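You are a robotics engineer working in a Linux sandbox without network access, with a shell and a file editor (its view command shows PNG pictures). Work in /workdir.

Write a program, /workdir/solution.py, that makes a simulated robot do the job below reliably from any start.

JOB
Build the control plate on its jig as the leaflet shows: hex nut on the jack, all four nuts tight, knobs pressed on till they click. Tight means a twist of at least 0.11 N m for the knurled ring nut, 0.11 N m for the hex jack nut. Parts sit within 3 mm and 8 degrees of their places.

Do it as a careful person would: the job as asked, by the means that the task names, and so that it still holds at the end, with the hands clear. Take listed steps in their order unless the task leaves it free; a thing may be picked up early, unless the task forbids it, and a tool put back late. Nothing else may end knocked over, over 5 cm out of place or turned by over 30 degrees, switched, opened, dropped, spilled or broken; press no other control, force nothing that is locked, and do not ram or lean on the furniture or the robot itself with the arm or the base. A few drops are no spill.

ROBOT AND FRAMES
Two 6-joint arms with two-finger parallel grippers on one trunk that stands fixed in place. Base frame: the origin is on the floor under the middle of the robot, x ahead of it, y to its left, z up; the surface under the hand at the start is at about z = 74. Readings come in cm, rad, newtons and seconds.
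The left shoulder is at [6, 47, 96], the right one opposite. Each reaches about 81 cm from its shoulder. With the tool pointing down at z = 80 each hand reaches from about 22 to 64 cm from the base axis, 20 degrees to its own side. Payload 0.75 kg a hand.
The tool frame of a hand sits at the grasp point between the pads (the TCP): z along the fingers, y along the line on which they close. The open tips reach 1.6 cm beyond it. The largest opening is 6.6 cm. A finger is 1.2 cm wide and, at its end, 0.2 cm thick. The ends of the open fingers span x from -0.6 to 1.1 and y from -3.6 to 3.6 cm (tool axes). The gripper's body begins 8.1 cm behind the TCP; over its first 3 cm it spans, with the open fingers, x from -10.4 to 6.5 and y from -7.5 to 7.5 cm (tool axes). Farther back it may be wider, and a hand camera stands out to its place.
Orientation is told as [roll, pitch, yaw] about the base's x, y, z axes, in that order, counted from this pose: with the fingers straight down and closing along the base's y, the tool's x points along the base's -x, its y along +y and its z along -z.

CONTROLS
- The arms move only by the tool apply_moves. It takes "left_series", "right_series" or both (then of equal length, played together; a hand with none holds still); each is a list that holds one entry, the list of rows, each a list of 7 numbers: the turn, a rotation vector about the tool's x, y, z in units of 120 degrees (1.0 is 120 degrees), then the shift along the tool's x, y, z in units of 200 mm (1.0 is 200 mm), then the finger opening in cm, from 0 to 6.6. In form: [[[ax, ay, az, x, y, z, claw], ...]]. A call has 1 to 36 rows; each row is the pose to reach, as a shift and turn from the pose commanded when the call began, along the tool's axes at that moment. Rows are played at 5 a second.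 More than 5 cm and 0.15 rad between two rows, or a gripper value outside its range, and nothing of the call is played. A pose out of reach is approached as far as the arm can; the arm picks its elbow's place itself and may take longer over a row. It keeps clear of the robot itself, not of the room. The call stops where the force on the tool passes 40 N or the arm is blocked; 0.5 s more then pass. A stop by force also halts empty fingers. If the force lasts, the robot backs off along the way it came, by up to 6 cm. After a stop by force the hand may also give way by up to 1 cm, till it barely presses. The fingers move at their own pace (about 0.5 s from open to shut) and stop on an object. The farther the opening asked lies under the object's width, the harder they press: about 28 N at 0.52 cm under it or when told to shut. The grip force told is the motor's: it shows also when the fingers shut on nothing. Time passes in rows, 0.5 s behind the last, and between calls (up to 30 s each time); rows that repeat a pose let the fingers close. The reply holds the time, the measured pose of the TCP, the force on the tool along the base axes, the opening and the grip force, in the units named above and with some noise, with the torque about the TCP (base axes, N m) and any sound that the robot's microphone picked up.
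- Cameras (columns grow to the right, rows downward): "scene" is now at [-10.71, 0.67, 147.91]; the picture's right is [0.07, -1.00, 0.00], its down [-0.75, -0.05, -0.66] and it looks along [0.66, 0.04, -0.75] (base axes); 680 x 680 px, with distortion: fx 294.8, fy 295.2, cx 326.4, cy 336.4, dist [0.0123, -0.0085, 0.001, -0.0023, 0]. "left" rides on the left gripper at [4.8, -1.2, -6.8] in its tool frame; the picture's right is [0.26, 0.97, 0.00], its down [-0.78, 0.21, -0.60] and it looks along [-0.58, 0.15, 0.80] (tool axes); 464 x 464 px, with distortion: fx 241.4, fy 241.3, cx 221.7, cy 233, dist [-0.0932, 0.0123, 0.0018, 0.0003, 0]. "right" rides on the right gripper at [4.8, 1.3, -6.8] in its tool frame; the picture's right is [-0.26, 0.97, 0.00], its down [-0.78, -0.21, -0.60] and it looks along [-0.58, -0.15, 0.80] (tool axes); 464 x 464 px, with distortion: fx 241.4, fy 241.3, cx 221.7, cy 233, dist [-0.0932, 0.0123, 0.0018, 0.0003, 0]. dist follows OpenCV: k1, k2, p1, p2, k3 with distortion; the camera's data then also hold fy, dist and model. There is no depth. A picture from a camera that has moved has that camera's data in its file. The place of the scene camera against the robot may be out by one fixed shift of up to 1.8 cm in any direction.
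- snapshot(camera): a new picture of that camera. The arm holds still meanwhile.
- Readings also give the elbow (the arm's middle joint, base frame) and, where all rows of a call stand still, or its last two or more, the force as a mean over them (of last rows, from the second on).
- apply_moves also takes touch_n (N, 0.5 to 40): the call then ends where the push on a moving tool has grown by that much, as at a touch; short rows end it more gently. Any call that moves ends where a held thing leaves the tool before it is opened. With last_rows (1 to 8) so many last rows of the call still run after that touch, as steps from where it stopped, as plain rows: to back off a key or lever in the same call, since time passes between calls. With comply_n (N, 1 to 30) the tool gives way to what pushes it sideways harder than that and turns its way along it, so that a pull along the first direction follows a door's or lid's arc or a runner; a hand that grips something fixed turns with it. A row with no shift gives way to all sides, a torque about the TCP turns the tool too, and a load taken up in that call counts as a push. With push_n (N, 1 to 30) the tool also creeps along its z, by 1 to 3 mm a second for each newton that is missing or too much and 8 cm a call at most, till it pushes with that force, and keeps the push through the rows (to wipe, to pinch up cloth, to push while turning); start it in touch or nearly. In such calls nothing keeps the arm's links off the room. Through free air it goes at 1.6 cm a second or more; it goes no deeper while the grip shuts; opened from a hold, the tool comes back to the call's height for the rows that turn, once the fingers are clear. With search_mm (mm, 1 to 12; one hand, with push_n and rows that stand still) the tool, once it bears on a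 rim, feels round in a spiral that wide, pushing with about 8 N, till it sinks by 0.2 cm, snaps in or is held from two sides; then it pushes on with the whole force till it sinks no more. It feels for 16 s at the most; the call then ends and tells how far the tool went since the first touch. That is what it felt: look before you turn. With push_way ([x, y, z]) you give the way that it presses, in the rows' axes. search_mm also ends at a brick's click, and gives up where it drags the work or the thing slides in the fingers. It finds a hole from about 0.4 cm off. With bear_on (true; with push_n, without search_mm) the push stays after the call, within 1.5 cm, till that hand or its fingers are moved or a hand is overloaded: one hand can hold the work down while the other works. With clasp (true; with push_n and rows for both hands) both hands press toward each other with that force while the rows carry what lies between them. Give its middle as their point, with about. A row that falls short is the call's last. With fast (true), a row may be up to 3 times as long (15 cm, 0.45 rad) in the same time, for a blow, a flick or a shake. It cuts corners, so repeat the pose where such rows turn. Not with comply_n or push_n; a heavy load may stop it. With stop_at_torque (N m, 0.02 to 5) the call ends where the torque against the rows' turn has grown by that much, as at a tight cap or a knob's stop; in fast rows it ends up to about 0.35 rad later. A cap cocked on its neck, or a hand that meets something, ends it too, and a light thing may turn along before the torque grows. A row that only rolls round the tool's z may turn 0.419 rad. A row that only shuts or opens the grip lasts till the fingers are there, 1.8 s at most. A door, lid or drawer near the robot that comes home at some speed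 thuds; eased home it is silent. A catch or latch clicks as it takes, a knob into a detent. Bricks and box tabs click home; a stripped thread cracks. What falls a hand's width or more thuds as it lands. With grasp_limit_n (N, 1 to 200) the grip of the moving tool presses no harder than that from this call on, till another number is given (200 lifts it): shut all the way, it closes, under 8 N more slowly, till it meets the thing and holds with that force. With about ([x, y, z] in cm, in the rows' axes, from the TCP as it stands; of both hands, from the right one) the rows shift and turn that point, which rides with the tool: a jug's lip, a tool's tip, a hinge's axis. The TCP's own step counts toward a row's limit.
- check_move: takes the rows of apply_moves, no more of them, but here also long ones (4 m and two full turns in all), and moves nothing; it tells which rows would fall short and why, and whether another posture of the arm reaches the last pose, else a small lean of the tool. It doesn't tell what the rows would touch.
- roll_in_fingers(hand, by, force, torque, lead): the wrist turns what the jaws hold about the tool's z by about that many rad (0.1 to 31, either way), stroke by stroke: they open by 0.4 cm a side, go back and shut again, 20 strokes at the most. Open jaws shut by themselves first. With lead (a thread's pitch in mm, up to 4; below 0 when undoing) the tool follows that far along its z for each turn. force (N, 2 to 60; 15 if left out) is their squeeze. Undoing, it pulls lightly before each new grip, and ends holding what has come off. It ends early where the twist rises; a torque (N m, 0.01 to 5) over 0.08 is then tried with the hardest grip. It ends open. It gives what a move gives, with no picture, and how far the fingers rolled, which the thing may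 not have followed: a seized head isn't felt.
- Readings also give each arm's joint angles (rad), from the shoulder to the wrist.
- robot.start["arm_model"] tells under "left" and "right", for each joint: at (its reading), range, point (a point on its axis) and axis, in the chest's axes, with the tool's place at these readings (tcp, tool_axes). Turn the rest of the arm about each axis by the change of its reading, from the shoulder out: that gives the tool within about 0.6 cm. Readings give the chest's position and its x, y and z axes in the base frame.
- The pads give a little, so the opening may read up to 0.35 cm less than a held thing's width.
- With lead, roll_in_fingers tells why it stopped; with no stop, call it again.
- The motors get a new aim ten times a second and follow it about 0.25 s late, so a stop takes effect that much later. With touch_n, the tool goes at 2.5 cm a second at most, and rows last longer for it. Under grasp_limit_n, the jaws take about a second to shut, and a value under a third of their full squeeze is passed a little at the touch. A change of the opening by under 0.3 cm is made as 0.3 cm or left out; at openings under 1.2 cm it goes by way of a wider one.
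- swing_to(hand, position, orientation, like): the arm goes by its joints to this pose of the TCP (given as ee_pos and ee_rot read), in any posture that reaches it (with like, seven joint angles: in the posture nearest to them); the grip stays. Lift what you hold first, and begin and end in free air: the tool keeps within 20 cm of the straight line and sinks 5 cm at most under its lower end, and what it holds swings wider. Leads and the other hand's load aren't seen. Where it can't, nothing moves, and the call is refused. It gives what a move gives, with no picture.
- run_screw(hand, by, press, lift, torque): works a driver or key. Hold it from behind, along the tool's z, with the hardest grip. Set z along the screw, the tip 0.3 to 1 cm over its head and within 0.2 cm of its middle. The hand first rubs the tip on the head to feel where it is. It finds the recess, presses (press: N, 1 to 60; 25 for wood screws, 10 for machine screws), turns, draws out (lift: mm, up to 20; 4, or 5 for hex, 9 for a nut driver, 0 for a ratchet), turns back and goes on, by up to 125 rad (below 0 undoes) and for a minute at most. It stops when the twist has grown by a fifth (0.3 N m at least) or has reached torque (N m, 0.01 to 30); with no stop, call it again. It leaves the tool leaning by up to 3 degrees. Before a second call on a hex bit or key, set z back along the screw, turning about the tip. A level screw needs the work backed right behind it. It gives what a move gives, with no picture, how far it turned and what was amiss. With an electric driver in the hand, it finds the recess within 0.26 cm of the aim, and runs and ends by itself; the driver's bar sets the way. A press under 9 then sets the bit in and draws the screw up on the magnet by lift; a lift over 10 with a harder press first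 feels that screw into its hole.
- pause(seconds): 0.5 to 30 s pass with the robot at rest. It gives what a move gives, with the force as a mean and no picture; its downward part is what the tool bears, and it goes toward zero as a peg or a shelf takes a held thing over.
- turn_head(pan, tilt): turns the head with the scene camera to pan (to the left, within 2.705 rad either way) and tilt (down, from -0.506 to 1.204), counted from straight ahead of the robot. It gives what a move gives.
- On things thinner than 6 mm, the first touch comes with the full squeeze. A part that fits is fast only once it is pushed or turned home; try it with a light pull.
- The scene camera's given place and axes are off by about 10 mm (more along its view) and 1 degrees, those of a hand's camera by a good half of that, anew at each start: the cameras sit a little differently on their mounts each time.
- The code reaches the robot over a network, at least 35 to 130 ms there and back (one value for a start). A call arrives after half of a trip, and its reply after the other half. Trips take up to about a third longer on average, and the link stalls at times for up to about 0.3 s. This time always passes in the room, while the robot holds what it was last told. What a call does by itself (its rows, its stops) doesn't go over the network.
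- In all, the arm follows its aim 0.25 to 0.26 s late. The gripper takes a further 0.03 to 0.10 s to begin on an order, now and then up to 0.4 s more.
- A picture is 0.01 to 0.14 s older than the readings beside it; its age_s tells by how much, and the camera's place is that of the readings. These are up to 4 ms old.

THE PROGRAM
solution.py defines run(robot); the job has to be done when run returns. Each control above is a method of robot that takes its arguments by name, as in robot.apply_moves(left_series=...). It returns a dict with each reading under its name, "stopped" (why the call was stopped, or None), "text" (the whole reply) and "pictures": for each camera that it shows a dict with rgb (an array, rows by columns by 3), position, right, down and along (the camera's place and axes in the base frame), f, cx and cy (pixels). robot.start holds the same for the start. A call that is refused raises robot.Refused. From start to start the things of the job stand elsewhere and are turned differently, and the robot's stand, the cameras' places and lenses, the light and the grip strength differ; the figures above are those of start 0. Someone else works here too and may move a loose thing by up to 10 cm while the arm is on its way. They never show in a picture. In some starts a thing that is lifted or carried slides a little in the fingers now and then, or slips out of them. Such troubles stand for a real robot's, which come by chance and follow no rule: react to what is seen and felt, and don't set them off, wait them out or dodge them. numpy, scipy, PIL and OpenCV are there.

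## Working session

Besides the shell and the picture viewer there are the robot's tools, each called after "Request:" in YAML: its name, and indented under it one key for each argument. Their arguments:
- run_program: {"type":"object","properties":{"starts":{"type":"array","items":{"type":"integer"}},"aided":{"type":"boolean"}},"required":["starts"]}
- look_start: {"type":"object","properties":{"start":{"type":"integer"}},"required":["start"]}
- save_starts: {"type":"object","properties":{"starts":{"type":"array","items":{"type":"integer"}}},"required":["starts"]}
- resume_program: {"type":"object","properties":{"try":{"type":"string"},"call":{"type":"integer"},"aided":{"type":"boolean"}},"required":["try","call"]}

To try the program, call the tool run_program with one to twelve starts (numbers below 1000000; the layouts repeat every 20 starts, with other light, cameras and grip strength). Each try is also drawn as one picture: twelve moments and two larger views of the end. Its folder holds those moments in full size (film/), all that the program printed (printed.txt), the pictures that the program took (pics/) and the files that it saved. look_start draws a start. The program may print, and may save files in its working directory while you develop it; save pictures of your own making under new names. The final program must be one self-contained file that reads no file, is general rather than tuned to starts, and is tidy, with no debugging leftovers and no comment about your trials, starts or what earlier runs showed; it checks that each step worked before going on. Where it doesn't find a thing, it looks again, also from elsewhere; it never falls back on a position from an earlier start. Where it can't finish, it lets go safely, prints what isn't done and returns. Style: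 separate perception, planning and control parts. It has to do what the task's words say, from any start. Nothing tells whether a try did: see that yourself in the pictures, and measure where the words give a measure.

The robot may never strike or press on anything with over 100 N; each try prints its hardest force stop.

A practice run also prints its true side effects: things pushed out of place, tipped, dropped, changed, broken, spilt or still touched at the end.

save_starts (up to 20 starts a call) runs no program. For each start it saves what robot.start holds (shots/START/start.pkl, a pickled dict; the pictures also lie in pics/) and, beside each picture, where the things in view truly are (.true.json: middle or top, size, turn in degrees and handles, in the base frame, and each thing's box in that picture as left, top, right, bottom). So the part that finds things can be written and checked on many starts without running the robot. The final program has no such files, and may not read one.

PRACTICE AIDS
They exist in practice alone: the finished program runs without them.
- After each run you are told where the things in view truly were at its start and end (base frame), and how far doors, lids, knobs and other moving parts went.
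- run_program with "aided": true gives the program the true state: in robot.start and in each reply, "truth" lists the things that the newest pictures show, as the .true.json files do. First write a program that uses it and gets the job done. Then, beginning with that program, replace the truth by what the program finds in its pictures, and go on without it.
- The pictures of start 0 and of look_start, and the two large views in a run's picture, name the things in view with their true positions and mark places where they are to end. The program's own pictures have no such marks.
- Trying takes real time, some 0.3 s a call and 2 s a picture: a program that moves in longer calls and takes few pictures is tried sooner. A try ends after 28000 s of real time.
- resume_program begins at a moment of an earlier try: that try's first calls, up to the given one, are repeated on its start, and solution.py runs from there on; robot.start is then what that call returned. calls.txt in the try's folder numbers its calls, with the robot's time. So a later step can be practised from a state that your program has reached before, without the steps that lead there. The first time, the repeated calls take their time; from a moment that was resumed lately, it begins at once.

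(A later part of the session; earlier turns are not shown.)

```bash
cd /workdir; cat src/8_job.py | head -520
```

```text
# ============================================================ control: handling the parts

SEATING_TORQUE, TIGHT_TORQUE = 0.07, 0.13
OVER_THE_WASHER = NUT_SEAT + 0.05           # fingers that shut lower than this catch on its edge
LEAD = 0.012                                # how far a nut goes down for each rad


class Hands:
    """Both arms at the bench; one works while the other waits aside."""

    def __init__(self, robot, bench):
        self.robot, self.bench = robot, bench
        self.arms = [Arm(robot, side) for side in ("left", "right")]
        self.arm = None                     # the one at work
        self.held, self.grip = None, None   # the kind of part in it, and its pose in the tool frame

    def nearest_arm(self, point):
        return min(self.arms, key=lambda arm: norm((point - arm.shoulder)[:2]))

    def obstacles(self, part=None, *beside):
        """All that is known, but for a part that is to be handled."""
        if part and part.kind is PLATE and part.T[2, 3] > 1:
            beside += (FOOT_OF_STAND,)
        return Obstacles([*FIXTURES, (PLATFORM, self.arms[0].cal.base), *self.bench.bodies(part),
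                          *[(shape, np.eye(4)) for shape in beside]])

    @property
    def load(self):
        return Part(self.held, self.arm.tool @ self.grip)

    @staticmethod
    def waiting_place(arm):
        side = np.sign(arm.linkage.shoulder[1])
        return arm.cal.base @ upright((27, 36 * side, BENCH_HEIGHT + 22), -0.5 * side) @ hold(0, 0, 0)

    def park(self):
        if self.arm:
            self.go(self.arm, self.waiting_place(self.arm), FULL_OPEN)
            self.arm.swing(self.arm.order)
            self.arm = None

    def choose(self, arm):
        if arm is not self.arm:
            self.park()
            self.arm = arm

    def go(self, arm, goal, claw=None):
        """Take a hand to a pose, over everything that lies between."""
        self.choose(arm)
        points = hand_points(arm.opening, arm.opening if claw is None else claw)
        if self.held:
            points = np.vstack([points, carry(self.grip, self.held.shape.points[::3] - UP * self.held.slide)])
        way = plan_way(arm, self.obstacles(), shifted(goal, -arm.beyond_reach(goal)), points)
        if not arm.in_step:
            arm.move(way[0])
            arm.swing(arm.order)
        if self.held:
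            arm.move(*way)
        else:
            arm.move(*way, claw=claw, pace=4, fast=True)

    def rise(self, height):
        T = shifted(self.arm.tool, UP * height)
        self.arm.move(shifted(T, -self.arm.beyond_reach(T) * 0.5), pace=0.8)

    def look(self, *beside):
        """A picture from the hand at work, with its calibration brought up to date."""
        view = self.arm.snapshot()
        if not self.held:
            sight_fingers(self.arm, view)
        hiding = self.bench.bodies() + [part.body for part in beside] + ([self.load.body] if self.held else [])
        sight_station(self.arm, view, hiding)
        return view

    def look_at(self, arm, point, distance, *attitude):
        self.go(arm, plan_look(arm, self.obstacles(), point, distance, *attitude), FULL_OPEN)
        return self.look()

    def calibrate(self, arm):
        """Learn from the fingers and the station where an arm and its camera truly are."""
        for roll in (0, 1.2, -1.2):
            arm.cal = Calibration(arm.linkage, arm.cal.base, arm.told_mount)
            self.go(arm, plan_look(arm, self.obstacles(), np.zeros(3), 18, roll), 1.5)
            for opening in (1.5, 3.5, FULL_OPEN):
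                arm.grip(opening)
                view = arm.snapshot()
                sight_fingers(arm, view)
            view.T = inverse(arm.cal.base) @ view.T
            station = find_station(view)
            if station is None:
                continue
            arm.cal.base = inverse(station)
            arm.locate(view)
            sight_station(arm, view)
            middle = np.array([0, 2.5 * np.sign(arm.shoulder[1]), 1])
            views = [self.look_at(arm, middle, distance, *deg(attitude)) for distance, *attitude in
                     ((12, -70, 12, 0), (10, -140, 0, 12), (9, 0, 25, -12), (10, 140, 15, 0), (8, 70, 0, 12), (7, 0, 0, 0))]
            if all(view.placed for view in views[-3:]):
                return
        raise Trouble("the jig is not to be seen")

    def pick(self, plan):
        arm, part, kind = plan.arm, plan.part, plan.part.kind
        top = carry(part.T, kind.shape.corners)[:, 2].max()
        goal = part.T @ plan.grasp
        self.go(arm, shifted(goal, UP * (top + 1.2 - carry(goal, TIP)[2])), kind.grip_width + SPREAD_TO_TAKE)
        view, others = self.look(), FIXTURES + self.bench.bodies(part)
        tilt = 0.002 if tilt_of(part.T) < 0.03 else 0.05
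        seen = refit(view, part, loose(0.25, 0.01 + tilt, tilt, 0.1), others, shift=12)
        note('seen', kind.name, seen.score, untwist(seen.T @ inverse(part.T), part.middle))
        SHOW(view, [seen], 'seen')
        if seen.score < kind.outline:
            raise Trouble(f"the {kind.name} is no longer where it was")
        part.T = seen.T
        goal = part.T @ plan.grasp
        arm.move(shifted(goal, UP * 0.7), pace=0.8)
        miss = arm.glide(shifted(goal, UP * 0.15 * plan.touch), sideways=0.14)
        if plan.touch:
            miss[2] = max(0, arm.sink(shifted(goal, -UP * 0.3), firmness=0.3, pace=0.18) - 0.3)
        if abs(miss[2]) > (0.55 if kind is KNOB else 0.3):
            raise Trouble(f"the fingers did not get down round the {kind.name}")
        arm.grip(0)
        note('grip', miss, arm.opening, arm.reply[arm.side + '_grasp_force'], arm.tip)
        if not -0.32 < arm.opening - kind.grip_width < 0.15:
            raise Trouble(f"the fingers missed the {kind.name}")
        self.bench.loose.remove(part)
        self.held, self.grip = kind, inverse(arm.tool) @ part.T
        self.grip[1, 3] -= carry(self.grip, UP * kind.grip_height)[1] * (kind is not PLATE)
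        if self.look_at_load() < kind.outline - 0.1:
            arm.grip(kind.grip_width + SPREAD_TO_TAKE)
            self.held, part.fallen = None, kind is not PLATE
            self.bench.loose.append(part)
            raise Trouble(f"the {kind.name} has tipped in the fingers")
        self.rise(2.5)
        self.feel_load()

    def holds(self):
        return self.held is not None and self.arm.opening > 0.4 * self.held.grip_width

    def feel_load(self):
        if not self.holds():
            raise Trouble(f"the {self.held.name} has left the fingers")

    def look_at_load(self):
        self.feel_load()
        self.grip, score = sight_held(self.look(), self.held, self.grip, FIXTURES + self.bench.bodies())
        return score

    def anchor_load(self, z):
        """Slide the held part along the line of sight to the height at which it was felt to touch."""
        T = self.load.T
        sight = T[:3, 3] - (self.arm.tool @ self.arm.cal.mount)[:3, 3]
        if abs(z - T[2, 3]) < 0.3:
            self.grip = inverse(self.arm.tool) @ shifted(T, sight * (z - T[2, 3]) / sight[2])

    def lower(self, goal, gate):
        """Come down to a tool pose with the held part; tells whether the part has passed the gate."""
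        arm, point = self.arm, self.grip[:3, 3]
        floor = carry(goal, point)[2]
        passed = np.inf if gate is None else max(gate - 0.2, floor + 0.15)
        start = shifted(goal, UP * (max(0.1, (gate or 0) - floor) + 0.2))
        if self.load.T[2, 3] > carry(start, point)[2] + 0.7:
            arm.move(shifted(start, UP * 0.45), pace=0.35)
        arm.glide(start, point, 0.06, 0.1)
        left = arm.sink(goal, point)
        for radius in (0.2, 0.3):
            if floor + left > passed or left > 0.15 and gate and self.held in (POT, JACK):
                arm.wiggle(radius, 0.05, {JACK: 0.04, POT: 0.02, PLATE: 0.015}.get(self.held, 0))
                note('wiggled', self.load.T[:3, 3] - carry(goal, point))
                left = arm.sink(goal, point)
        return floor + left <= passed

    def put(self, target, gate=None, extra=0.3):
        """Lower the held part, past a rim at the height gate, and let it go; gives the part as it was left."""
        arm, kind, obstacles = self.arm, self.held, self.obstacles()
        above = UP * (max(0.1, (gate or 0) - target[2, 3]) + max(0.8, kind.slide))

        def plan():
            cost, turned, gap = plan_setting(arm, obstacles, kind, self.grip, target, extra)
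            if np.isinf(cost):
                raise Trouble(f"the {kind.name} cannot be set down as it is held")
            return shifted(turned @ inverse(self.grip), UP * gap)

        goal = plan()
        self.go(arm, shifted(goal, above))
        if self.look_at_load() < kind.outline and gate:
            raise Trouble(f"the {kind.name} is not to be seen in the fingers")
        for attempt in range(4):
            before, goal = goal, plan()
            if attempt or norm(untwist(goal @ inverse(before), arm.tip) * [1, 1, 1, 8, 8, 8]) > 0.4:
                arm.move(shifted(arm.tool, UP * 1.0), shifted(goal, above + UP * 0.3), shifted(goal, above), pace=0.6)
                if not attempt:
                    self.look_at_load()
                    goal = plan()
            if self.lower(goal, gate):
                part = self.load
                self.let_go()
                return part
            self.look_at_load()
            self.anchor_load(gate)
        raise Trouble(f"the {kind.name} does not go into its place")

    def set_aside(self):
        """Put the held part down on the free spot that suits its grip best."""
        obstacles = self.obstacles()
        self.rise(2.5)
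        self.look_at_load()
        places = [place for place in waysides(self.arms, obstacles, self.held) if place[2, 3] != PEG_TOP]
        return self.put(plan_aside(self.arm, obstacles, self.held, self.grip, places), extra=1.5)

    def let_go(self):
        self.arm.relax()
        if self.arm.opening > 0.08:
            self.arm.grip(self.arm.opening + 1.2)
        self.held = None
        self.rise(2.6)

    def poise_over(self, part, point, opening):
        """Bring the finger tips just over a point of a part; gives the tool pose that touches it."""
        arm = self.nearest_arm(point)
        goal = plan_touch(arm, self.obstacles(part), point, opening)
        self.go(arm, shifted(goal, UP * (SHAFT_TOP + 2 - point[2])), opening)
        self.look()
        arm.move(shifted(goal, UP * 0.7), pace=0.8)
        arm.glide(shifted(goal, UP * 0.2))
        return goal

    def drag(self, part):
        """Draw a part that cannot be taken into the open, with shut fingers; tells where they have left it."""
        top = carry(part.T, part.kind.shape.corners)[:, 2].max()
        shift = plan_drag(self.obstacles(part), part)
        self.poise_over(part, np.r_[carry(part.T, part.kind.core)[:2], top], 0)
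        self.arm.wipe(shift)
        note('dragged', shift, self.arm.tip, self.arm.force)
        self.bench.loose.remove(part)
        self.rise(3.5)
        return part.middle + shift

    def tamp(self, part):
        """Press lightly on a part that sits too high, with a finger on either side of its post."""
        shoulder = {POT: 1.28, JACK: 2.2}.get(part.kind, part.kind.height)
        goal = self.poise_over(part, carry(part.T, UP * shoulder), 1.3)
        self.arm.sink(shifted(goal, -UP * 0.8), firmness=0.6)
        self.arm.wiggle(0.05, 0.05, turns=2)
        self.arm.relax()
        self.rise(2.6)
        self.arm.grip(3.2)

    def press_home(self, knob):
        """Press a knob down with shut fingers until it clicks."""
        self.poise_over(knob, carry(knob.T, UP * KNOB.height), 0)
        arm = self.arm
        clicks, start = arm.clicks, arm.tip
        for _ in range(24):
            stopped = arm.play([arm.order + arm.bearing(0.3) + arm.steps((start - arm.tip) * [0.5, 0.5, 0])] * 2)
            note('press', arm.tip, arm.force, stopped, arm.clicks > clicks)
            if stopped or arm.clicks > clicks or start[2] - arm.tip[2] > 1:
                break
        arm.relax()
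        self.rise(1.5)
        arm.grip(3.2)
        if arm.clicks == clicks:
            raise Trouble("the knob does not click")

    def take_nut(self, nut, brief=False):
        """Grip a nut at the start of a stroke; tells how far it can be turned, and how far the wrist sways."""
        arm, width = self.arm, nut.kind.grip_width
        height = max(nut.T[2, 3], NUT_SEAT + 0.19)
        start, arc, sway, afresh = plan_stroke(arm, nut, height, brief)
        if afresh or norm(arm.tip - nut.middle) > 1.2:
            self.go(arm, shifted(start, UP * 2.5), width + SPREAD_TO_TURN)
            self.look()
            arm.move(shifted(start, UP * 0.6), pace=0.8)
        else:
            back = wrap(yaw_of(start @ inverse(arm.tool)) - 2.5) + 2.5
            arm.check(arm.follow(arm.circling(nut.middle, back, 0.36, sway), free=False, fast=True))
        for _ in range(8):
            arm.glide(start, sideways=0.13 if nut.turned else 0.08, over=0.1,
                      under=finger_ends(start, width).min() - OVER_THE_WASHER)
            arm.steady()
            ends, off = finger_ends(arm.tool, width), norm((arm.tip - carry(start, TIP))[:2])
            note('poised', ends, off)
            if ends.min() > OVER_THE_WASHER and ends.max() < height + 0.15 and off < 0.3:
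                arm.clamp(0.2)
                rise = finger_ends(arm.tool, width).mean() - ends.mean()
                note('regrip', rise, arm.opening, arm.tip)
                if rise > 0.3:
                    raise Trouble(f"the fingers have jumped on the {nut.kind.name}")
                off_the_washer = arm.opening < width - 0.02 or ends.min() + rise > NUT_SEAT + 0.15
                if -0.32 < arm.opening - width < 0.2 and off_the_washer:
                    return arc, sway
                arm.steady(width + SPREAD_TO_TURN)
                self.rise(1.0)
            elif ends.max() > height + 0.3:
                self.rise(1.0)
        raise Trouble(f"the fingers missed the {nut.kind.name}")

    def turn_nut(self, nut, arc, sway, **options):
        """Turn the gripped nut clockwise; tells why the arm stopped short, if it did."""
        arm, roll = self.arm, self.arm.q[5]
        route = arm.circling(nut.middle, -arc, 0.36 if options.get("fast") else 0.13, sway)
        stopped = arm.follow(route, free=False, **options)
        gone = arm.q[5] - roll
        note('stroke', list(options.values()), sway, arc, gone, bool(stopped), arm.moment, arm.tip, arm.force, arm.opening, (arm.q - arm.order)[5])
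        z = max(nut.T[2, 3] - LEAD * gone * (nut.turned > 3), NUT_SEAT)
        nut.T, nut.turned = upright([*nut.T[:2, 3], z], yaw_of(arm.tool @ pose(R=FINGERS_DOWN))), nut.turned + gone
        return stopped or ""

    def look_at_nut(self, nut):
        view = self.look()
        seen = refit(view, nut, loose(0.04, 0.12, 0.02, 0.05), FIXTURES + self.bench.bodies(nut), swing=0.54)
        note('nut', nut.turned, seen.score, seen.T[:3, 3], np.degrees(tilt_of(seen.T)), yaw_of(inverse(nut.T) @ seen.T))
        SHOW(view, [seen], 'nut')
        if seen.score < 0.35:
            raise Trouble(f"the {nut.kind.name} is not to be seen on its post")
        nut.T = upright(seen.T[:3, 3], yaw_of(seen.T))

    def tighten(self, nut):
        """Tighten a seated nut; tells whether the twist has passed TIGHT_TORQUE in two grips."""
        passes = misses = 0
        while misses < 2 + passes:
            self.take_nut(nut, brief=True)
            if "torque" in self.turn_nut(nut, 0.7, 0, stop_at_torque=TIGHT_TORQUE):
                self.turn_nut(nut, 0.12 if nut.kind is HEX_NUT else 0.25, 0)    # a stop lets the hand swing back
                passes += 1
            else:
                misses += 1
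            self.arm.steady(nut.kind.grip_width + SPREAD_TO_TURN)
            if passes == 2:
                return True
            self.look_at_nut(nut)
        return False

    def screw_down(self, nut):
        """Run a nut down stroke by stroke until it is seated, and tighten it."""
        self.choose(self.nearest_arm(nut.middle))
        limit, seen_at, stops = nut.turned + 60, nut.turned, 0
        while nut.turned < limit and stops < 7:
            stopped = self.turn_nut(nut, *self.take_nut(nut), fast=True, stop_at_torque=SEATING_TORQUE)
            self.arm.steady(nut.kind.grip_width + SPREAD_TO_TURN)
            stops += bool(stopped)
            if stopped or nut.turned > seen_at + 9:
                self.look_at_nut(nut)
                seen_at = nut.turned
            if stopped and nut.T[2, 3] < NUT_SEAT + 0.22 and self.tighten(nut):
                self.rise(2.6)
                return
        raise Trouble(f"the {nut.kind.name} does not get tight")


# ============================================================ the job

BENCH_SPOTS = [(-9, 22), (9, 24), (12, 8), (-9, 6), (-9, -10), (10, -8)]
BOARD_SPOTS, JIG_SPOTS = [(0, -18), (8, -18)], [(0, -4.2), (0, 4.2)]
MOST_TROUBLES, MOST_TASKS = 10, 120


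class Job:
    """Builds the control plate, always doing the first thing that is wanting."""

    def __init__(self, robot):
        self.robot, self.bench = robot, Bench()
        self.hands = Hands(robot, self.bench)
        self.steps = [step for stage in STAGES for step in stage]
        self.askew = collections.Counter()      # how often a part on the jig has been seen to sit badly
        self.troubles = collections.Counter()   # how often a step has gone wrong
        self.fastened = set()                   # tight nuts, and knobs that have clicked

    def set_up(self):
        hands = self.hands
        for arm in hands.arms:
            arm.swing(arm.cal.joints(hands.waiting_place(arm)))
        station = find_station(View(self.robot.start["pictures"]["scene"]))
        for pan in (0, 0.35, -0.35):
            if station is None:
                self.robot.turn_head(pan=pan, tilt=0.9)
                station = find_station(View(self.robot.snapshot(camera="scene")["pictures"]["scene"]))
        if station is None:
            raise Trouble("the jig is not to be seen")
        base = inverse(station)
        for arm in hands.arms:
            arm.cal.base = base
            hands.calibrate(arm)
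            base = arm.cal.base
            if not self.bench.all(PLATE):
                self.survey(PLATE_STAND, (PLATE,), 14, arm=arm)
            for x, y in BENCH_SPOTS:
                if (y > 0) == (arm.side == "left"):
                    self.survey((x, y), TALL_PARTS, 19, arm=arm)
        for spot in BOARD_SPOTS:
            self.survey(spot, RINGS, 8, arm=arm)
        self.steps = plan_order(hands.arms)

    # ---- looking for parts

    def survey(self, spot, kinds, distance, roll=0.0, arm=None):
        point, distance = np.array([*spot[:2], 0.0]), max(distance, 13 * (PLATE in kinds))
        view = self.hands.look_at(arm or self.hands.nearest_arm(point), point, distance, roll)
        self.bench.take_in(view, kinds, point, 1.1 * distance + 1)
        return view

    def scrutinise(self, kind, point):
        """Look at a point from three sides for a small part, whichever way up it lies."""
        views = [self.hands.look_at(self.hands.nearest_arm(point), point, 6, roll) for roll in (0, 2.1, -2.1)]
        return self.bench.take_in_fallen(views, kind, point)

    def retrieve(self, kind, spot):
        """Look for a part that was lost near a spot."""
        known, views = len(self.bench.all(kind)), []
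        for distance, roll in ((9, 0.0), (13, 1.6), (13, -1.6)):
            views.append(self.survey(spot, (kind,), distance, roll))
            if len(self.bench.all(kind)) > known:
                return
        if kind is not PLATE:
            for point in odd_places(views, kind, np.array([*spot[:2], 0.0]), 13, FIXTURES + self.bench.bodies()):
                if self.scrutinise(kind, point):
                    return

    def search(self, kind):
        """Look over the bench, quickly and then thoroughly, until a loose part of a kind is known."""
        spots = BOARD_SPOTS * (kind in RINGS) + [PLATE_STAND] * (kind is PLATE) + BENCH_SPOTS
        kinds = next(kinds for kinds in (RINGS, TALL_PARTS, (PLATE,)) if kind in kinds)
        for spot in spots:
            if not self.bench.all(kind):
                self.survey(spot, kinds, 8 if kind in RINGS else 19)
        for spot in JIG_SPOTS + spots:
            if not self.bench.all(kind):
                self.retrieve(kind, spot)
        return self.bench.all(kind)

    def note_down(self, part):
        """Remember a part that was set aside, looking for it if it is not seen there."""
        view = self.hands.look(part)
        z = PLATE_STAND[2] if part.kind is PLATE else PEG_TOP * any(norm(part.T[:3, 3] - peg) < 0.8 for peg in PEGS)
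        expected = Part(part.kind, upright([*part.T[:2, 3], z], yaw_of(part.T)))
        seen = refit(view, expected, loose(0.2, 0.01, 0.002, 0.08), FIXTURES + self.bench.bodies(), shift=8)
        note('put', part.kind.name, seen.score, seen.T[:3, 3])
        SHOW(view, [seen], 'put')
        if seen.score > part.kind.outline:
            self.bench.loose.append(seen)
        else:
            self.retrieve(part.kind, part.middle)

    # ---- checking the work

    def sight(self, colours, step, closely, yaw=0.0):
        part = self.bench.built.get(step)
        expected = part or Part(step.kind, step.pose(step.rest, yaw))
        under_a_nut = step.kind is WASHER and self.uppermost(step) is not step
        return sight_step(colours, step, expected, FIXTURES + self.bench.bodies(part), closely and not under_a_nut)

    def record(self, step, verdict, seen):
        """Take in what was seen of a step's part."""
        built = self.bench.built
        if verdict == MISSING:
            built.pop(step, None)
            self.fastened.discard(step)
        elif verdict != HIDDEN:
            part = built.setdefault(step, seen)
            exact = verdict == ASKEW or step.kind in NUTS + (KNOB,)
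            part.T = seen.T if exact else step.pose(step.rest)
            self.bench.loose = [other for other in self.bench.loose
                                if other.kind is not step.kind or norm(other.middle - part.middle) > 1]
        self.askew[step] = self.askew[step] + 1 if verdict == ASKEW else 0

    def inspect(self, step):
        """Look closely, from up to three sides, whether a step's part sits in its place."""
        point, sightings = step.pose(step.rest)[:3, 3], {}
        arm, was_built = self.hands.nearest_arm(point), step in self.bench.built
        for roll, tilt in ((0, 0), (0.9, 0.2), (-0.9, -0.2)):
            view = self.hands.look_at(arm, point, 5, roll, deg(18), tilt)
            verdict, seen = self.sight(Colours(view, []), step, True)
            again, sightings[verdict] = verdict in sightings, seen
            if verdict == SEATED or again and verdict != HIDDEN:
                break
        verdict = next(verdict for verdict in (SEATED, ASKEW, MISSING, HIDDEN) if verdict in sightings)
        seen = sightings[verdict]
        if self.is_locked(step) and seen.score < step.kind.outline + 0.07:
            verdict = HIDDEN
        unclear = verdict == ASKEW and seen.score < step.kind.outline + 0.07 and step.kind is not PLATE
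        if unclear and self.uppermost(step) is step and not (was_built and self.bench.built[step].turned):
            self.record(step, MISSING, None)
            seen = self.scrutinise(step.kind, carry(seen.T, step.kind.core))
            if seen and not sits_nearly(step, seen):
                return
            verdict = MISSING if seen is None else SEATED if sits_right(step, seen) else ASKEW
        note('INSPECTED', step.kind.name, step.y, verdict)
        self.record(step, verdict, seen)
        if verdict == MISSING and was_built:
            self.retrieve(step.kind, point)

    def review(self, view, latest=None):
        """Check all that a view shows of the work, and inspect what is in doubt."""
        colours, doubts = Colours(view, []), []
        for step, part in self.bench.built.items():
            if step is latest or step in self.fastened or self.is_locked(step):
                continue
            under = latest is not None and latest.covers(step)
            bare = self.uppermost(step) is step or under and step.kind is POT and latest.kind in (PLATE, WASHER)
            closely = bare and step.kind in (POT, JACK) and norm(part.middle - view.eye) < 15
            verdict, _ = self.sight(colours, step, closely)
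            if verdict in (ASKEW, MISSING) or verdict == HIDDEN and under and step.kind is WASHER:
                doubts.append(step)
        for step in doubts:
            note('DOUBT', step.kind.name, step.y)
            self.inspect(step)

    def look_over(self):
        """Review the whole work from near by."""
        for spot in JIG_SPOTS:
            point = np.array([*spot, PLATE_SEAT])
            self.review(self.hands.look_at(self.hands.arm or self.hands.nearest_arm(point), point, 4, 0, deg(18)))

    def uppermost(self, step):
        """The step whose part has to come off first to lay a step's place bare, or else that step."""
        covers = [other for other in self.bench.built if other.covers(step)]
        return self.uppermost(max(covers, key=lambda other: other.rest)) if covers else step
```

```bash
cd /workdir; sed -n 520,720p src/8_job.py
```

```text
    def is_locked(self, step):
        """Whether a step's part lies under a nut that has been turned or a knob that has clicked."""
        return any(other.covers(step) and (other in self.fastened or part.turned > 0 or self.is_locked(other))
                   for other, part in self.bench.built.items())

    # ---- the tasks

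    def plan(self, step):
        """The best carry of any part that suits a step, seen from near by."""
        hands, kind, checked, goal = self.hands, step.kind, [], step.pose(step.release)
        for roll in (0, 0, 1.2, -1.2) * 2:
            parts = checked or self.search(kind)
            if not parts:
                break
            plan = min((plan_carry(hands.arms, hands.obstacles(part), part, goal) for part in parts),
                       key=lambda plan: plan.cost)
            part, possible = plan.part, np.isfinite(plan.cost)
            note('plan', kind.name, plan.cost, plan.arm.side, part.T[:3, 3], np.degrees(np.arccos(-(part.T @ plan.grasp)[2, 2])), plan.touch, plan.direct, plan.target[:3, 3])
            if checked and part.fallen:
                return min(plan, plan_righting(hands.arms, hands.obstacles(part), part), key=lambda plan: plan.cost)
            if checked:
                return plan
            if not part.fallen:
                kinds = (PLATE,) if kind is PLATE else RINGS + TALL_PARTS
                self.survey(part.middle, kinds, 7, roll, plan.arm if possible else None)
            if kind is not PLATE and (part.fallen or self.troubles[step] > 1 or not self.bench.near(kind, part.middle)):
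                self.scrutinise(kind, carry(part.T, kind.core))
            checked = self.bench.near(kind, part.middle)
        self.troubles[step] += 3
        self.inspect(step)
        raise Trouble(f"no {kind.name} is to be found")

    def fetch(self, step):
        """Bring a part to its place on the jig, or to where it can better be taken."""
        if step.kind is PLATE:
            self.look_over()
            if self.next_task()[1] is not step:
                return
        hands, plan = self.hands, self.plan(step)
        if sits_right(step, plan.part):
            self.record(step, SEATED, plan.part)
        elif np.isinf(plan.cost) or self.troubles[step] == 5 and step.kind not in TALL_PARTS:
            self.troubles[step] += 1
            self.retrieve(step.kind, hands.drag(plan.part))
        else:
            hands.pick(plan)
            if plan.direct:
                self.mount(step, plan.target)
            elif plan.target is None:
                self.troubles[step] += 1
                self.note_down(hands.set_aside())
            else:
                self.note_down(hands.put(plan.target, PIN_TOP if plan.target[2, 3] > 1 else None))

    def mount(self, step, target):
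        """Put the held part in its place, and look how it and the rest sit."""
        arm, clicks = self.hands.arm, self.hands.arm.clicks
        left = self.hands.put(target, step.gate)
        view = self.hands.look(left)
        verdict, seen = self.sight(Colours(view, []), step, True, yaw_of(left.T))
        if verdict == SEATED:
            self.record(step, verdict, seen)
        else:
            self.bench.built[step] = Part(step.kind, step.pose(step.rest, yaw_of(left.T)))
            self.inspect(step)
        if step.kind is KNOB and step in self.bench.built and arm.clicks > clicks:
            self.fastened.add(step)
        self.review(view, step if step in self.bench.built else None)

    def tamp(self, step):
        self.troubles[step] += 4 * self.is_locked(step)
        self.hands.tamp(self.bench.built[step])
        self.inspect(step)

    def take_off(self, step):
        """Take a part off the jig again."""
        hands, part = self.hands, self.bench.built.pop(step)
        self.troubles[step] += 1
        self.bench.loose.append(part)
        obstacles = hands.obstacles(part, *[TOP_OF_JIG] * (part.kind is PLATE))
        plan = plan_carry(hands.arms, obstacles, part, waysides(hands.arms, obstacles, part.kind)[0])
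        if np.isinf(plan.cost):
            raise Trouble(f"the {step.kind.name} cannot be taken off")
        hands.pick(plan)
        self.askew[step] = 0
        self.note_down(hands.set_aside())

    def fasten(self, step):
        part = self.bench.built[step]
        if step.kind is KNOB:
            self.hands.press_home(part)
        else:
            self.hands.screw_down(part)
        self.fastened.add(step)
        self.review(self.hands.look())

    def next_task(self):
        """The first thing that is wanting and can be done, with its step; None when there is none."""
        built = self.bench.built
        for step in self.steps:
            top = self.uppermost(step)
            if self.is_locked(step) or step in self.fastened:
                if step.kind is PLATE and self.askew[step]:
                    return self.tamp, step
                continue
            if step not in built:
                return (self.fetch, step) if top is step else (self.take_off, top)
            if self.askew[step] and not built[step].turned:
                twisted = step.kind is POT and abs(yaw_of(built[step].T)) > MOST_YAW
                return (self.tamp, step) if top is step and self.askew[step] < 3 and not twisted else (self.take_off, top)
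            if step.kind in NUTS + (KNOB,):
                return self.fasten, step
        return None

    def recover(self, step):
        """Get the hand empty and clear, and find again what it has lost."""
        hands = self.hands
        for _ in range(4):
            try:
                if hands.arm is None:
                    return
                spot, lost = hands.arm.tip, None if hands.holds() else hands.held
                if hands.holds():
                    self.note_down(hands.set_aside())
                else:
                    hands.let_go()
                    if step in self.bench.built or norm((spot - step.pose(0)[:3, 3])[:2]) < 2.5 + 5 * (step.kind is PLATE):
                        self.inspect(step)
                if lost and step not in self.bench.built:
                    self.retrieve(lost, spot)
                if step.kind in NUTS and step in self.bench.built:
                    self.inspect(PLATE_STEP)
                    self.look_over()
                return
            except Trouble as trouble:
                note('TROUBLE in recovery', trouble)
                print(f"While freeing the hand: {trouble}.")
        raise Trouble("the hand does not get free")

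    def build(self):
        for _ in range(MOST_TASKS):
            if self.next_task() is None:
                return
            task, step = self.next_task()
            if self.troubles[step] > MOST_TROUBLES:
                raise Trouble(f"the {step.kind.name} keeps going wrong")
            CHECK(self, task.__name__, step)
            try:
                task(step)
            except Trouble as trouble:
                note('TROUBLE', trouble)
                print(f"Going on after a mishap: {trouble}.")
                self.troubles[step] += 1
                self.recover(step)
        raise Trouble("the parts keep coming off")

    def audit(self):
        """See whether the plate and the pots under it still sit right."""
        for step in [PLATE_STEP] + POT_STEPS:
            self.inspect(step)

    def withdraw(self):
        """Leave the work with the hands empty and clear."""
        hands = self.hands
        for way_out in (hands.set_aside, hands.let_go, hands.let_go):
            try:
                if hands.held:
                    way_out()
                return hands.park()
            except Trouble as trouble:
                print(f"While withdrawing: {trouble}.")

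    def shortcomings(self):
        """What is not done, in words."""
        for step in self.steps:
            name = step.kind.name + f" on post {POST_Y.index(step.y) + 1}" if step.y else step.kind.name
            if step not in self.bench.built:
                yield f"the {name} is not in place"
            elif self.askew[step]:
                yield f"the {name} sits askew"
            elif step.kind in NUTS + (KNOB,) and step not in self.fastened:
                yield f"the {name} is not fast"


def run(robot):
    job = Job(robot)
    try:
        job.set_up()
        job.build()
        job.audit()
    except Trouble as trouble:
        print(f"Stopped: {trouble}.")
    finally:
        job.withdraw()
    print("\n".join(f"Not done: {text}." for text in job.shortcomings()) or "The control plate is built.")
```

```bash
cd /workdir; cat src/7_plan.py; cat src/0_dev.py; cat dev/ed.py
```

```text
# ============================================================ planning

LEANS = deg([0] + [way * lean for lean in (3, 6, 9, 12, 16, 20, 25, 30, 35, 40, 45) for way in (-1, 1)])
RELAY_COST = 1.5
SPREAD_TO_TAKE = 1.6                        # how much wider than a part the fingers come down
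SPREAD_TO_TURN = 0.95                       # and how much wider than a nut they turn back
PAD_TILT = deg(3.5)                         # how far the fingers may be off level on a nut
SWAY = 2.2                                  # how far the wrist may sway to keep them so
UNSEEN_HEIGHT = 3.3                         # no loose thing is taller


def hold(height, yaw, lean, tilt=0.0, width=0.0, offset=0.0):
    """The tool's pose in the frame of a part that it holds, the low corner of the higher tip at a height."""
    frame = turn(UP * yaw) @ turn(X_AXIS * tilt)
    R = frame @ turn(Y_AXIS * lean) @ FINGERS_DOWN
    inset = min(0.22, 1.5 * abs(lean))
    rise = (TIP_X1 - TIP[0] - inset) * abs(np.sin(lean)) - width / 2 * abs(np.tan(tilt))
    return pose(UP * height + frame @ (offset, 0, rise) - R @ (TIP - X_AXIS * np.sign(lean) * inset), R)


def grasp_yaws(kind):
    return deg([90, 270] if kind is PLATE else np.arange(0, 360, 60 if kind is HEX_NUT else 10))


@functools.cache
def grasps(kind):
    """Ways to hold a kind of part, by turn about its axis and by variant, and what speaks against each."""
    variants = [(lean, 0, 0) for lean in LEANS]
    if kind is PLATE:
        variants = list(itertools.product(LEANS, deg([0, -4, 4, -8, 8, -12, 12]), np.arange(-6, 7) * 1.05))
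    table = np.array([[hold(kind.grip_height, yaw, lean, tilt, kind.grip_width, offset)
                       for lean, tilt, offset in variants] for yaw in grasp_yaws(kind)])
    drawback = np.array([(offset / 5) ** 2 / 2 for _, _, offset in variants])
    if kind is POT:     # the camera should see its tab
        drawback = drawback + 0.7 * np.clip(table[..., 0, 0], 0, 1)
    return table, drawback


@functools.cache
def side_grasps(kind):
    """Ways to hold a small part from any side that keep clear of its own body, and what speaks against each."""
    waist = UP * (kind.height / 2 if kind in RINGS else kind.grip_height + 0.33)
    points = hand_points(kind.grip_width + 0.2, kind.grip_width + SPREAD_TO_TAKE)
    table, drawback = [], []
    for yaw, lean, offset in itertools.product(grasp_yaws(kind), deg(np.arange(-130, 131, 10)), (-0.3, 0, 0.3)):
        R = turn(UP * yaw) @ turn(Y_AXIS * lean) @ FINGERS_DOWN
        T = pose(waist - R @ (TIP + (offset, 0, -0.2 - kind.leeway)), R)
        if kind.shape.distance(carry(T, points)).min() > 0:
            table.append(T)
            drawback.append((lean / kind.easy_lean) ** 2 / 5 + abs(offset))
    return np.array(table), np.array(drawback)


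def hand_points(*openings):
    """Points on the outside of the hand, in its tool frame."""
    tip, root = FINGER_END[:4], FINGER_END[4:]
    rings = [tip + (root - tip) * share for share in (0, 0.12, 0.26, 0.42, 0.6, 0.8, 1)]
    finger = np.vstack([np.vstack([ring[:2], np.linspace(ring[2], ring[3], 4)]) for ring in rings] + [FINGER_ROOT[4:8]])
    fingers = [(finger + Y_AXIS * opening / 2) * [1, side, 1] for opening in openings for side in (1, -1)]
    return np.vstack(fingers + [HAND_BODY.corners])


class Obstacles:
    """What the hand has to keep clear of."""

    def __init__(self, bodies):
        self.relief = Relief(bodies)
        self.near, self.wide = (cv2.dilate(self.relief.grid, cv2.getStructuringElement(cv2.MORPH_ELLIPSE, (size, size)))
                                for size in (3, 11))

    @staticmethod
    def heights(points, grid):
        """How high points lie over a relief and over the leaflets."""
        return points[..., 2] - np.maximum(grid[Relief.cells(points)], (points[..., 0] - LEAFLET_FOOT) / LEAFLET_SLANT)

    def clearance(self, points):
        """How far points lie over all that is known and over any loose thing that is not."""
        return min(self.heights(points, self.wide).min(), points[..., 2].min() - UNSEEN_HEIGHT)

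    def free(self, point, radius):
        disc = np.vstack([level(circle(r, sides=16), 0) for r in np.arange(0.3, radius, 0.6)])
        return not self.wide[Relief.cells(point + disc)].any()


def spread_over(tools, points):
    return points @ tools[..., :3, :3].swapaxes(-1, -2) + tools[..., None, :3, 3]


def rate_poses(arm, obstacles, kind, tools, extra=0.0, openings=None):
    """For tool poses that take or leave a part: what speaks against each, and how far it has to be raised.

    With extra leeway for raising, the arm's limits are also taken less strictly."""
    cost, lift = np.full(tools.shape[:-2], np.inf), np.zeros(tools.shape[:-2])
    joints = arm.cal.joints(tools)
    slack = np.minimum(arm.linkage.slack(joints), arm.slack(shifted(tools, UP * 2.5)))
    lean, tilt = np.arccos(np.clip(-tools[..., 2, 2], -1, 1)), abs(tools[..., 2, 1])
    good = (slack > (-0.03 if extra else 0.005)) & (lean < deg(58 if extra else 52)) & (tilt < (0.32 if extra else 0.24))
    if good.any():
        openings = openings or (kind.grip_width + 0.6 * (kind is not PLATE), kind.grip_width + SPREAD_TO_TAKE)
        points = spread_over(tools[good], hand_points(*openings))
        lift[good] = np.maximum(-obstacles.heights(points, obstacles.near).min(-1), 0)
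        crowding = np.clip(-obstacles.heights(points, obstacles.wide) - lift[good, None], 0, 0.5).mean(-1)
        cost[good] = 12 * crowding
    cost += ((lean / kind.easy_lean) ** 2 + (tilt / 0.16) ** 2 + (lift / kind.leeway) ** 2) / 2
    cost += 0.3 * np.clip(1 - slack / 0.04, 0, 2) + 0.5 * np.clip(2 - joints[..., 2] / 0.35, 0, 1) ** 2
    cost += 0.06 * (joints[..., 5] / 2) ** 4
    return np.where(lift > kind.leeway + extra, np.inf, cost), lift


def pairings(first, second):
    """For each turn of a part between two places: the least cost of a grasp that suits both, and its index."""
    total = np.array([first + np.roll(second, -steps, 0) for steps in range(len(first))]).reshape(len(first), -1)
    return total.min(1), total.argmin(1)


def same_looks(kind, count):
    """The steps out of count to a full turn after which a kind of part looks the same."""
    return range(0, count, 1 if kind.period is None else max(1, round(kind.period * count / (2 * np.pi))))


def waysides(arms, obstacles, kind):
    """Free places where a part can be set down, those best reached by both arms first."""
    def remoteness(point):
        return max(norm((point - arm.shoulder)[:2]) for arm in arms)

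    if kind is PLATE:
        return [pose(PLATE_STAND)]
    places = []
    grid = [np.array([x, y, 0.0]) for x in np.arange(BENCH[0] + 5, -5, 2.5) for y in np.arange(-12, 21, 2.5)]
    for point in sorted(grid, key=remoteness):
        if len(places) < 3 and all(norm(point - p) > 4 for p in places) and obstacles.free(point, 3.5):
            places.append(point)
    if kind in RINGS:
        around = level(circle(0.78, sides=8), 0)
        pegs = [peg for peg in PEGS if obstacles.relief.at(peg + around).max() < PEG_TOP - 0.3]
        places += sorted(pegs, key=remoteness)[:2]
    return [pose(point) for point in places]


Carry = collections.namedtuple("Carry", "cost arm part grasp touch target direct")


def plan_carry(arms, obstacles, part, goal):
    """The best way to take a part to its goal, or else to a wayside from which it can be taken there."""
    kind = part.kind
    table, drawback = grasps(kind)
    count, plans = len(table), []

    def rate(arm, T):
        return rate_poses(arm, obstacles, kind, T @ table)

    def add(cost, arm, index, target, direct):
        lift = takes[arm][1].flat[index]
        grasp = inverse(part.T) @ shifted(part.T @ table.reshape(-1, 4, 4)[index], UP * lift)
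        touch = lift > 0 and (kind in RINGS or kind is PLATE and part.T[2, 3] < 1)
        plans.append(Carry(cost, arm, part, grasp, bool(touch), target, direct))

    takes = {arm: rate(arm, part.T) for arm in arms}
    leaves = {}
    for arm in arms:
        cost = rate(arm, goal)[0]
        leaves[arm] = np.min([np.roll(cost, -steps, 0) for steps in same_looks(kind, count)], axis=0)
        total = takes[arm][0] + leaves[arm] + drawback
        add(total.min(), arm, total.argmin(), goal, True)
    if kind is not PLATE and min(plan.cost for plan in plans) > RELAY_COST:
        for place in waysides(arms, obstacles, kind):
            there = {arm: rate(arm, place)[0] for arm in arms}
            onward = np.min([pairings(leaves[arm], there[arm])[0] for arm in arms], axis=0)
            for arm in arms:
                cost, index = pairings(takes[arm][0], there[arm])
                steps = (cost + onward).argmin()
                target = place @ upright((0, 0, 0), 2 * np.pi * steps / count)
                add(RELAY_COST + cost[steps] + onward[steps], arm, index[steps], target, False)
    return min(plans, key=lambda plan: plan.cost)


def plan_righting(arms, obstacles, part):
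    """The best way to take a small part that has fallen over, so that it can be set aside more upright."""
    table, drawback = side_grasps(part.kind)
    plans = []
    for arm in arms:
        cost, lift = rate_poses(arm, obstacles, part.kind, part.T @ table)
        cost += drawback + RELAY_COST
        best = cost.argmin()
        grasp = inverse(part.T) @ shifted(part.T @ table[best], UP * lift[best])
        plans.append(Carry(cost[best], arm, part, grasp, False, None, False))
    return min(plans, key=lambda plan: plan.cost)


def plan_drag(obstacles, part):
    """The level shift that takes a part to the most open and even ground near by."""
    points = carry(part.T, part.kind.shape.points[::2])
    around = (points[:, None] + level(circle(1.2, sides=6), 0)).reshape(-1, 3)

    def cost(shift):
        in_the_way = obstacles.relief.at(np.array([around + shift * share for share in (0.3, 0.6, 1)]))
        off_the_bench = 1 - on_bench(around + 2 * shift).mean()
        return np.maximum(in_the_way - points[:, 2].min(), 0).mean() + in_the_way[-1].std() + 9 * off_the_bench

    return min(level(circle(3.2), 0), key=cost)


def plan_touch(arm, obstacles, point, opening):
    """A tool pose with the finger tips on a point."""
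    table = upright(point - UP * KNOB.grip_height) @ grasps(KNOB)[0].reshape(-1, 4, 4)
    cost, _ = rate_poses(arm, obstacles, KNOB, table, 0.1, (opening, opening + 0.6))
    if np.isinf(cost.min()):
        raise Trouble("there is no room for the fingers")
    return table[cost.argmin()]


def plan_setting(arm, obstacles, kind, grip, target, extra, any_turn=False):
    """Turn a target so that a part with pose grip in the hand is best set down there: cost, pose, gap left."""
    period = deg(10) if any_turn or kind.period is None or kind is HEX_NUT else kind.period
    targets = np.array([upright(target[:3, 3], yaw) @ pose(R=target[:3, :3])
                        for yaw in np.arange(0, 2 * np.pi - 1e-6, period)])
    tools = targets @ inverse(grip)
    cost, lift = rate_poses(arm, obstacles, kind, tools, extra)
    cost += 0.08 * norm(tools[:, :3, 1] - arm.tool[:3, 1], axis=1)
    return cost.min(), targets[cost.argmin()], lift[cost.argmin()]


def plan_aside(arm, obstacles, kind, grip, places):
    """The pose at one of some places in which a held part is best let go: upright, or else as nearly so as can be."""
    turns, settings = [turn(Y_AXIS * lean) @ FINGERS_DOWN @ grip[:3, :3] for lean in LEANS], []
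    for place, R in itertools.product(places, [np.eye(3)] + [turn(-UP * yaw_of(R)) @ R for R in turns]):
        target = place @ pose(-UP * (kind.shape.corners @ R[2]).min(), R)
        cost, target, _ = plan_setting(arm, obstacles, kind, grip, target, 1.5, kind is not PLATE)
        settings.append((cost + 4 * (tilt_of(R) / kind.easy_lean) ** 2, target))
    cost, target = min(settings, key=lambda setting: setting[0])
    if np.isinf(cost):
        raise Trouble(f"the {kind.name} cannot be set down as it is held")
    return target


def plan_look(arm, obstacles, target, distance, roll=0.0, lean=0.0, tilt=0.0):
    """A tool pose that points at a place from a distance, leaning no more than it has to."""
    out = np.asarray(target) - arm.shoulder
    heading = turn(UP * np.arctan2(out[1], out[0])) @ turn(X_AXIS * tilt)
    for back in (0, 3, 6, 10, 15):
        for lean in np.arange(lean, deg(50), deg(3)):
            R = heading @ turn(-Y_AXIS * lean) @ turn(UP * roll) @ FINGERS_DOWN
            T = pose(target - R @ (TIP + UP * (distance + back)), R)
            if arm.slack(T) > 0.03 and obstacles.clearance(carry(T, hand_points(FULL_OPEN))) > 1:
                return T
        lean = 0.0
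    raise Trouble("no place to look from")


def plan_way(arm, obstacles, goal, points):
    """Tool poses that lead up, across and down to a goal with the given points of the tool frame clear."""
    def aloft(T, z):
        T = shifted(T, UP * max(0, z - carry(T, TIP)[2]))
        return shifted(T, -arm.beyond_reach(T))

    z = min(arm.tip[2], carry(goal, TIP)[2])
    for _ in range(8):
        way = [aloft(arm.tool, z), aloft(goal, z)]
        across = arm.path(way[1:], 1.0, True, arm.cal.joints(way[0]))
        tools = np.array([arm.cal.tool(q) for q in across[::2]] + way)
        short = 1.0 - obstacles.clearance(spread_over(tools, points))
        if short < 0:
            break
        z += short + 0.2
    return [way[0], way[0], way[1], way[1], goal]


Stroke = collections.namedtuple("Stroke", "start arc sway afresh")


def plan_stroke(arm, nut, height, brief):
    """The grip from which a nut is turned furthest clockwise, by how much, and how far the wrist sways.

    For a brief stroke the wrist does not sway."""
    out = nut.middle - arm.shoulder
    heading, length = np.arctan2(out[1], out[0]), arm.linkage.hand + TIP_Z
    place = upright(nut.middle * [1, 1, 0], heading)
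    for short in np.arange(0, 9, 0.1):      # how far the wrist stays short of the nut
        leaning = short > length * PAD_TILT
        sway = SWAY * (leaning and not brief)
        half = np.arctan2(sway, short) + np.arcsin(length * PAD_TILT / np.hypot(sway, short)) if leaning else 2.6
        yaw = half
        if nut.kind is HEX_NUT:
            ahead = 0.5 if leaning and brief else 0.1
            yaw -= (heading + half - yaw_of(nut.T) + ahead) % HEX_NUT.period - ahead
        if leaning:
            wrist = turn(-UP * yaw) @ [-short, -np.clip(short * np.tan(min(yaw, 1.5)), -sway, sway), 0] / length
            start = place @ hold(0, yaw, np.arcsin(wrist[0]), -np.arcsin(wrist[1]))
        else:
            start = place @ pose(R=turn(-Y_AXIS * short / length)) @ hold(0, yaw, 0) @ pose(X_AXIS * 0.15)
        start = shifted(start, UP * (height - finger_ends(start, nut.kind.grip_width).mean()))
        if not arm.beyond_reach(shifted(start, UP * 0.5)).any():
            return Stroke(start, yaw + half, sway, leaning and brief)
    raise Trouble(f"the {nut.kind.name} is out of reach")


def plan_order(arms):
    """All steps in the leaflet's order; nuts within easy reach come first, as they steady the work for the rest."""
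    def stretch(step):
        tool = step.pose(step.rest) @ hold(0, 0, 0)
        return min(norm(arm.beyond_reach(tool)) for arm in arms) * (step.kind in NUTS)

    return [step for stage in STAGES for step in sorted(stage, key=stretch)]
def note(*a):
    import numpy as np
    def f(x):
        if isinstance(x,np.ndarray): return np.array2string(x,precision=3,suppress_small=True,max_line_width=250)
        if isinstance(x,(float,np.floating)): return f'{x:.3f}'
        return str(x)
    line=' '.join([f'[{CALLS[0]}]']+[f(x) for x in a])
    if LOG[0] is None: print(line)
    else: LOG[0].write(line+'\n'); LOG[0].flush()
CALLS=[0]; LOG=[None]
LAGS=[]
SHOWN=[None]
def SHOW(*a):
    if SHOWN[0]: SHOWN[0](*a)
CHECKS=[None]
def CHECK(*a):
    if CHECKS[0]: CHECKS[0](*a)
def TEXT(side, reply):
    if reply.get("stopped") or "heard" in reply["text"]: note('TEXT', side, reply["stopped"], [l for l in reply["text"].split("\n") if not l.startswith(("left_", "right_", "chest", "head pan", "time"))])
def sub(f,a,b,n=1):
    s=open(f).read(); assert s.count(a)>=1,(f,a); open(f,'w').write(s.replace(a,b,n))
def between(f,a,b,new):
    s=open(f).read(); i=s.index(a); j=s.index(b,i) if b else len(s); open(f,'w').write(s[:i]+new+s[j:])
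g,m,v,f,a,see,p,j=['/workdir/src/'+n for n in('1_geometry.py','2_models.py','3_view.py','4_find.py','5_arm.py','6_see.py','7_plan.py','8_job.py')]
```

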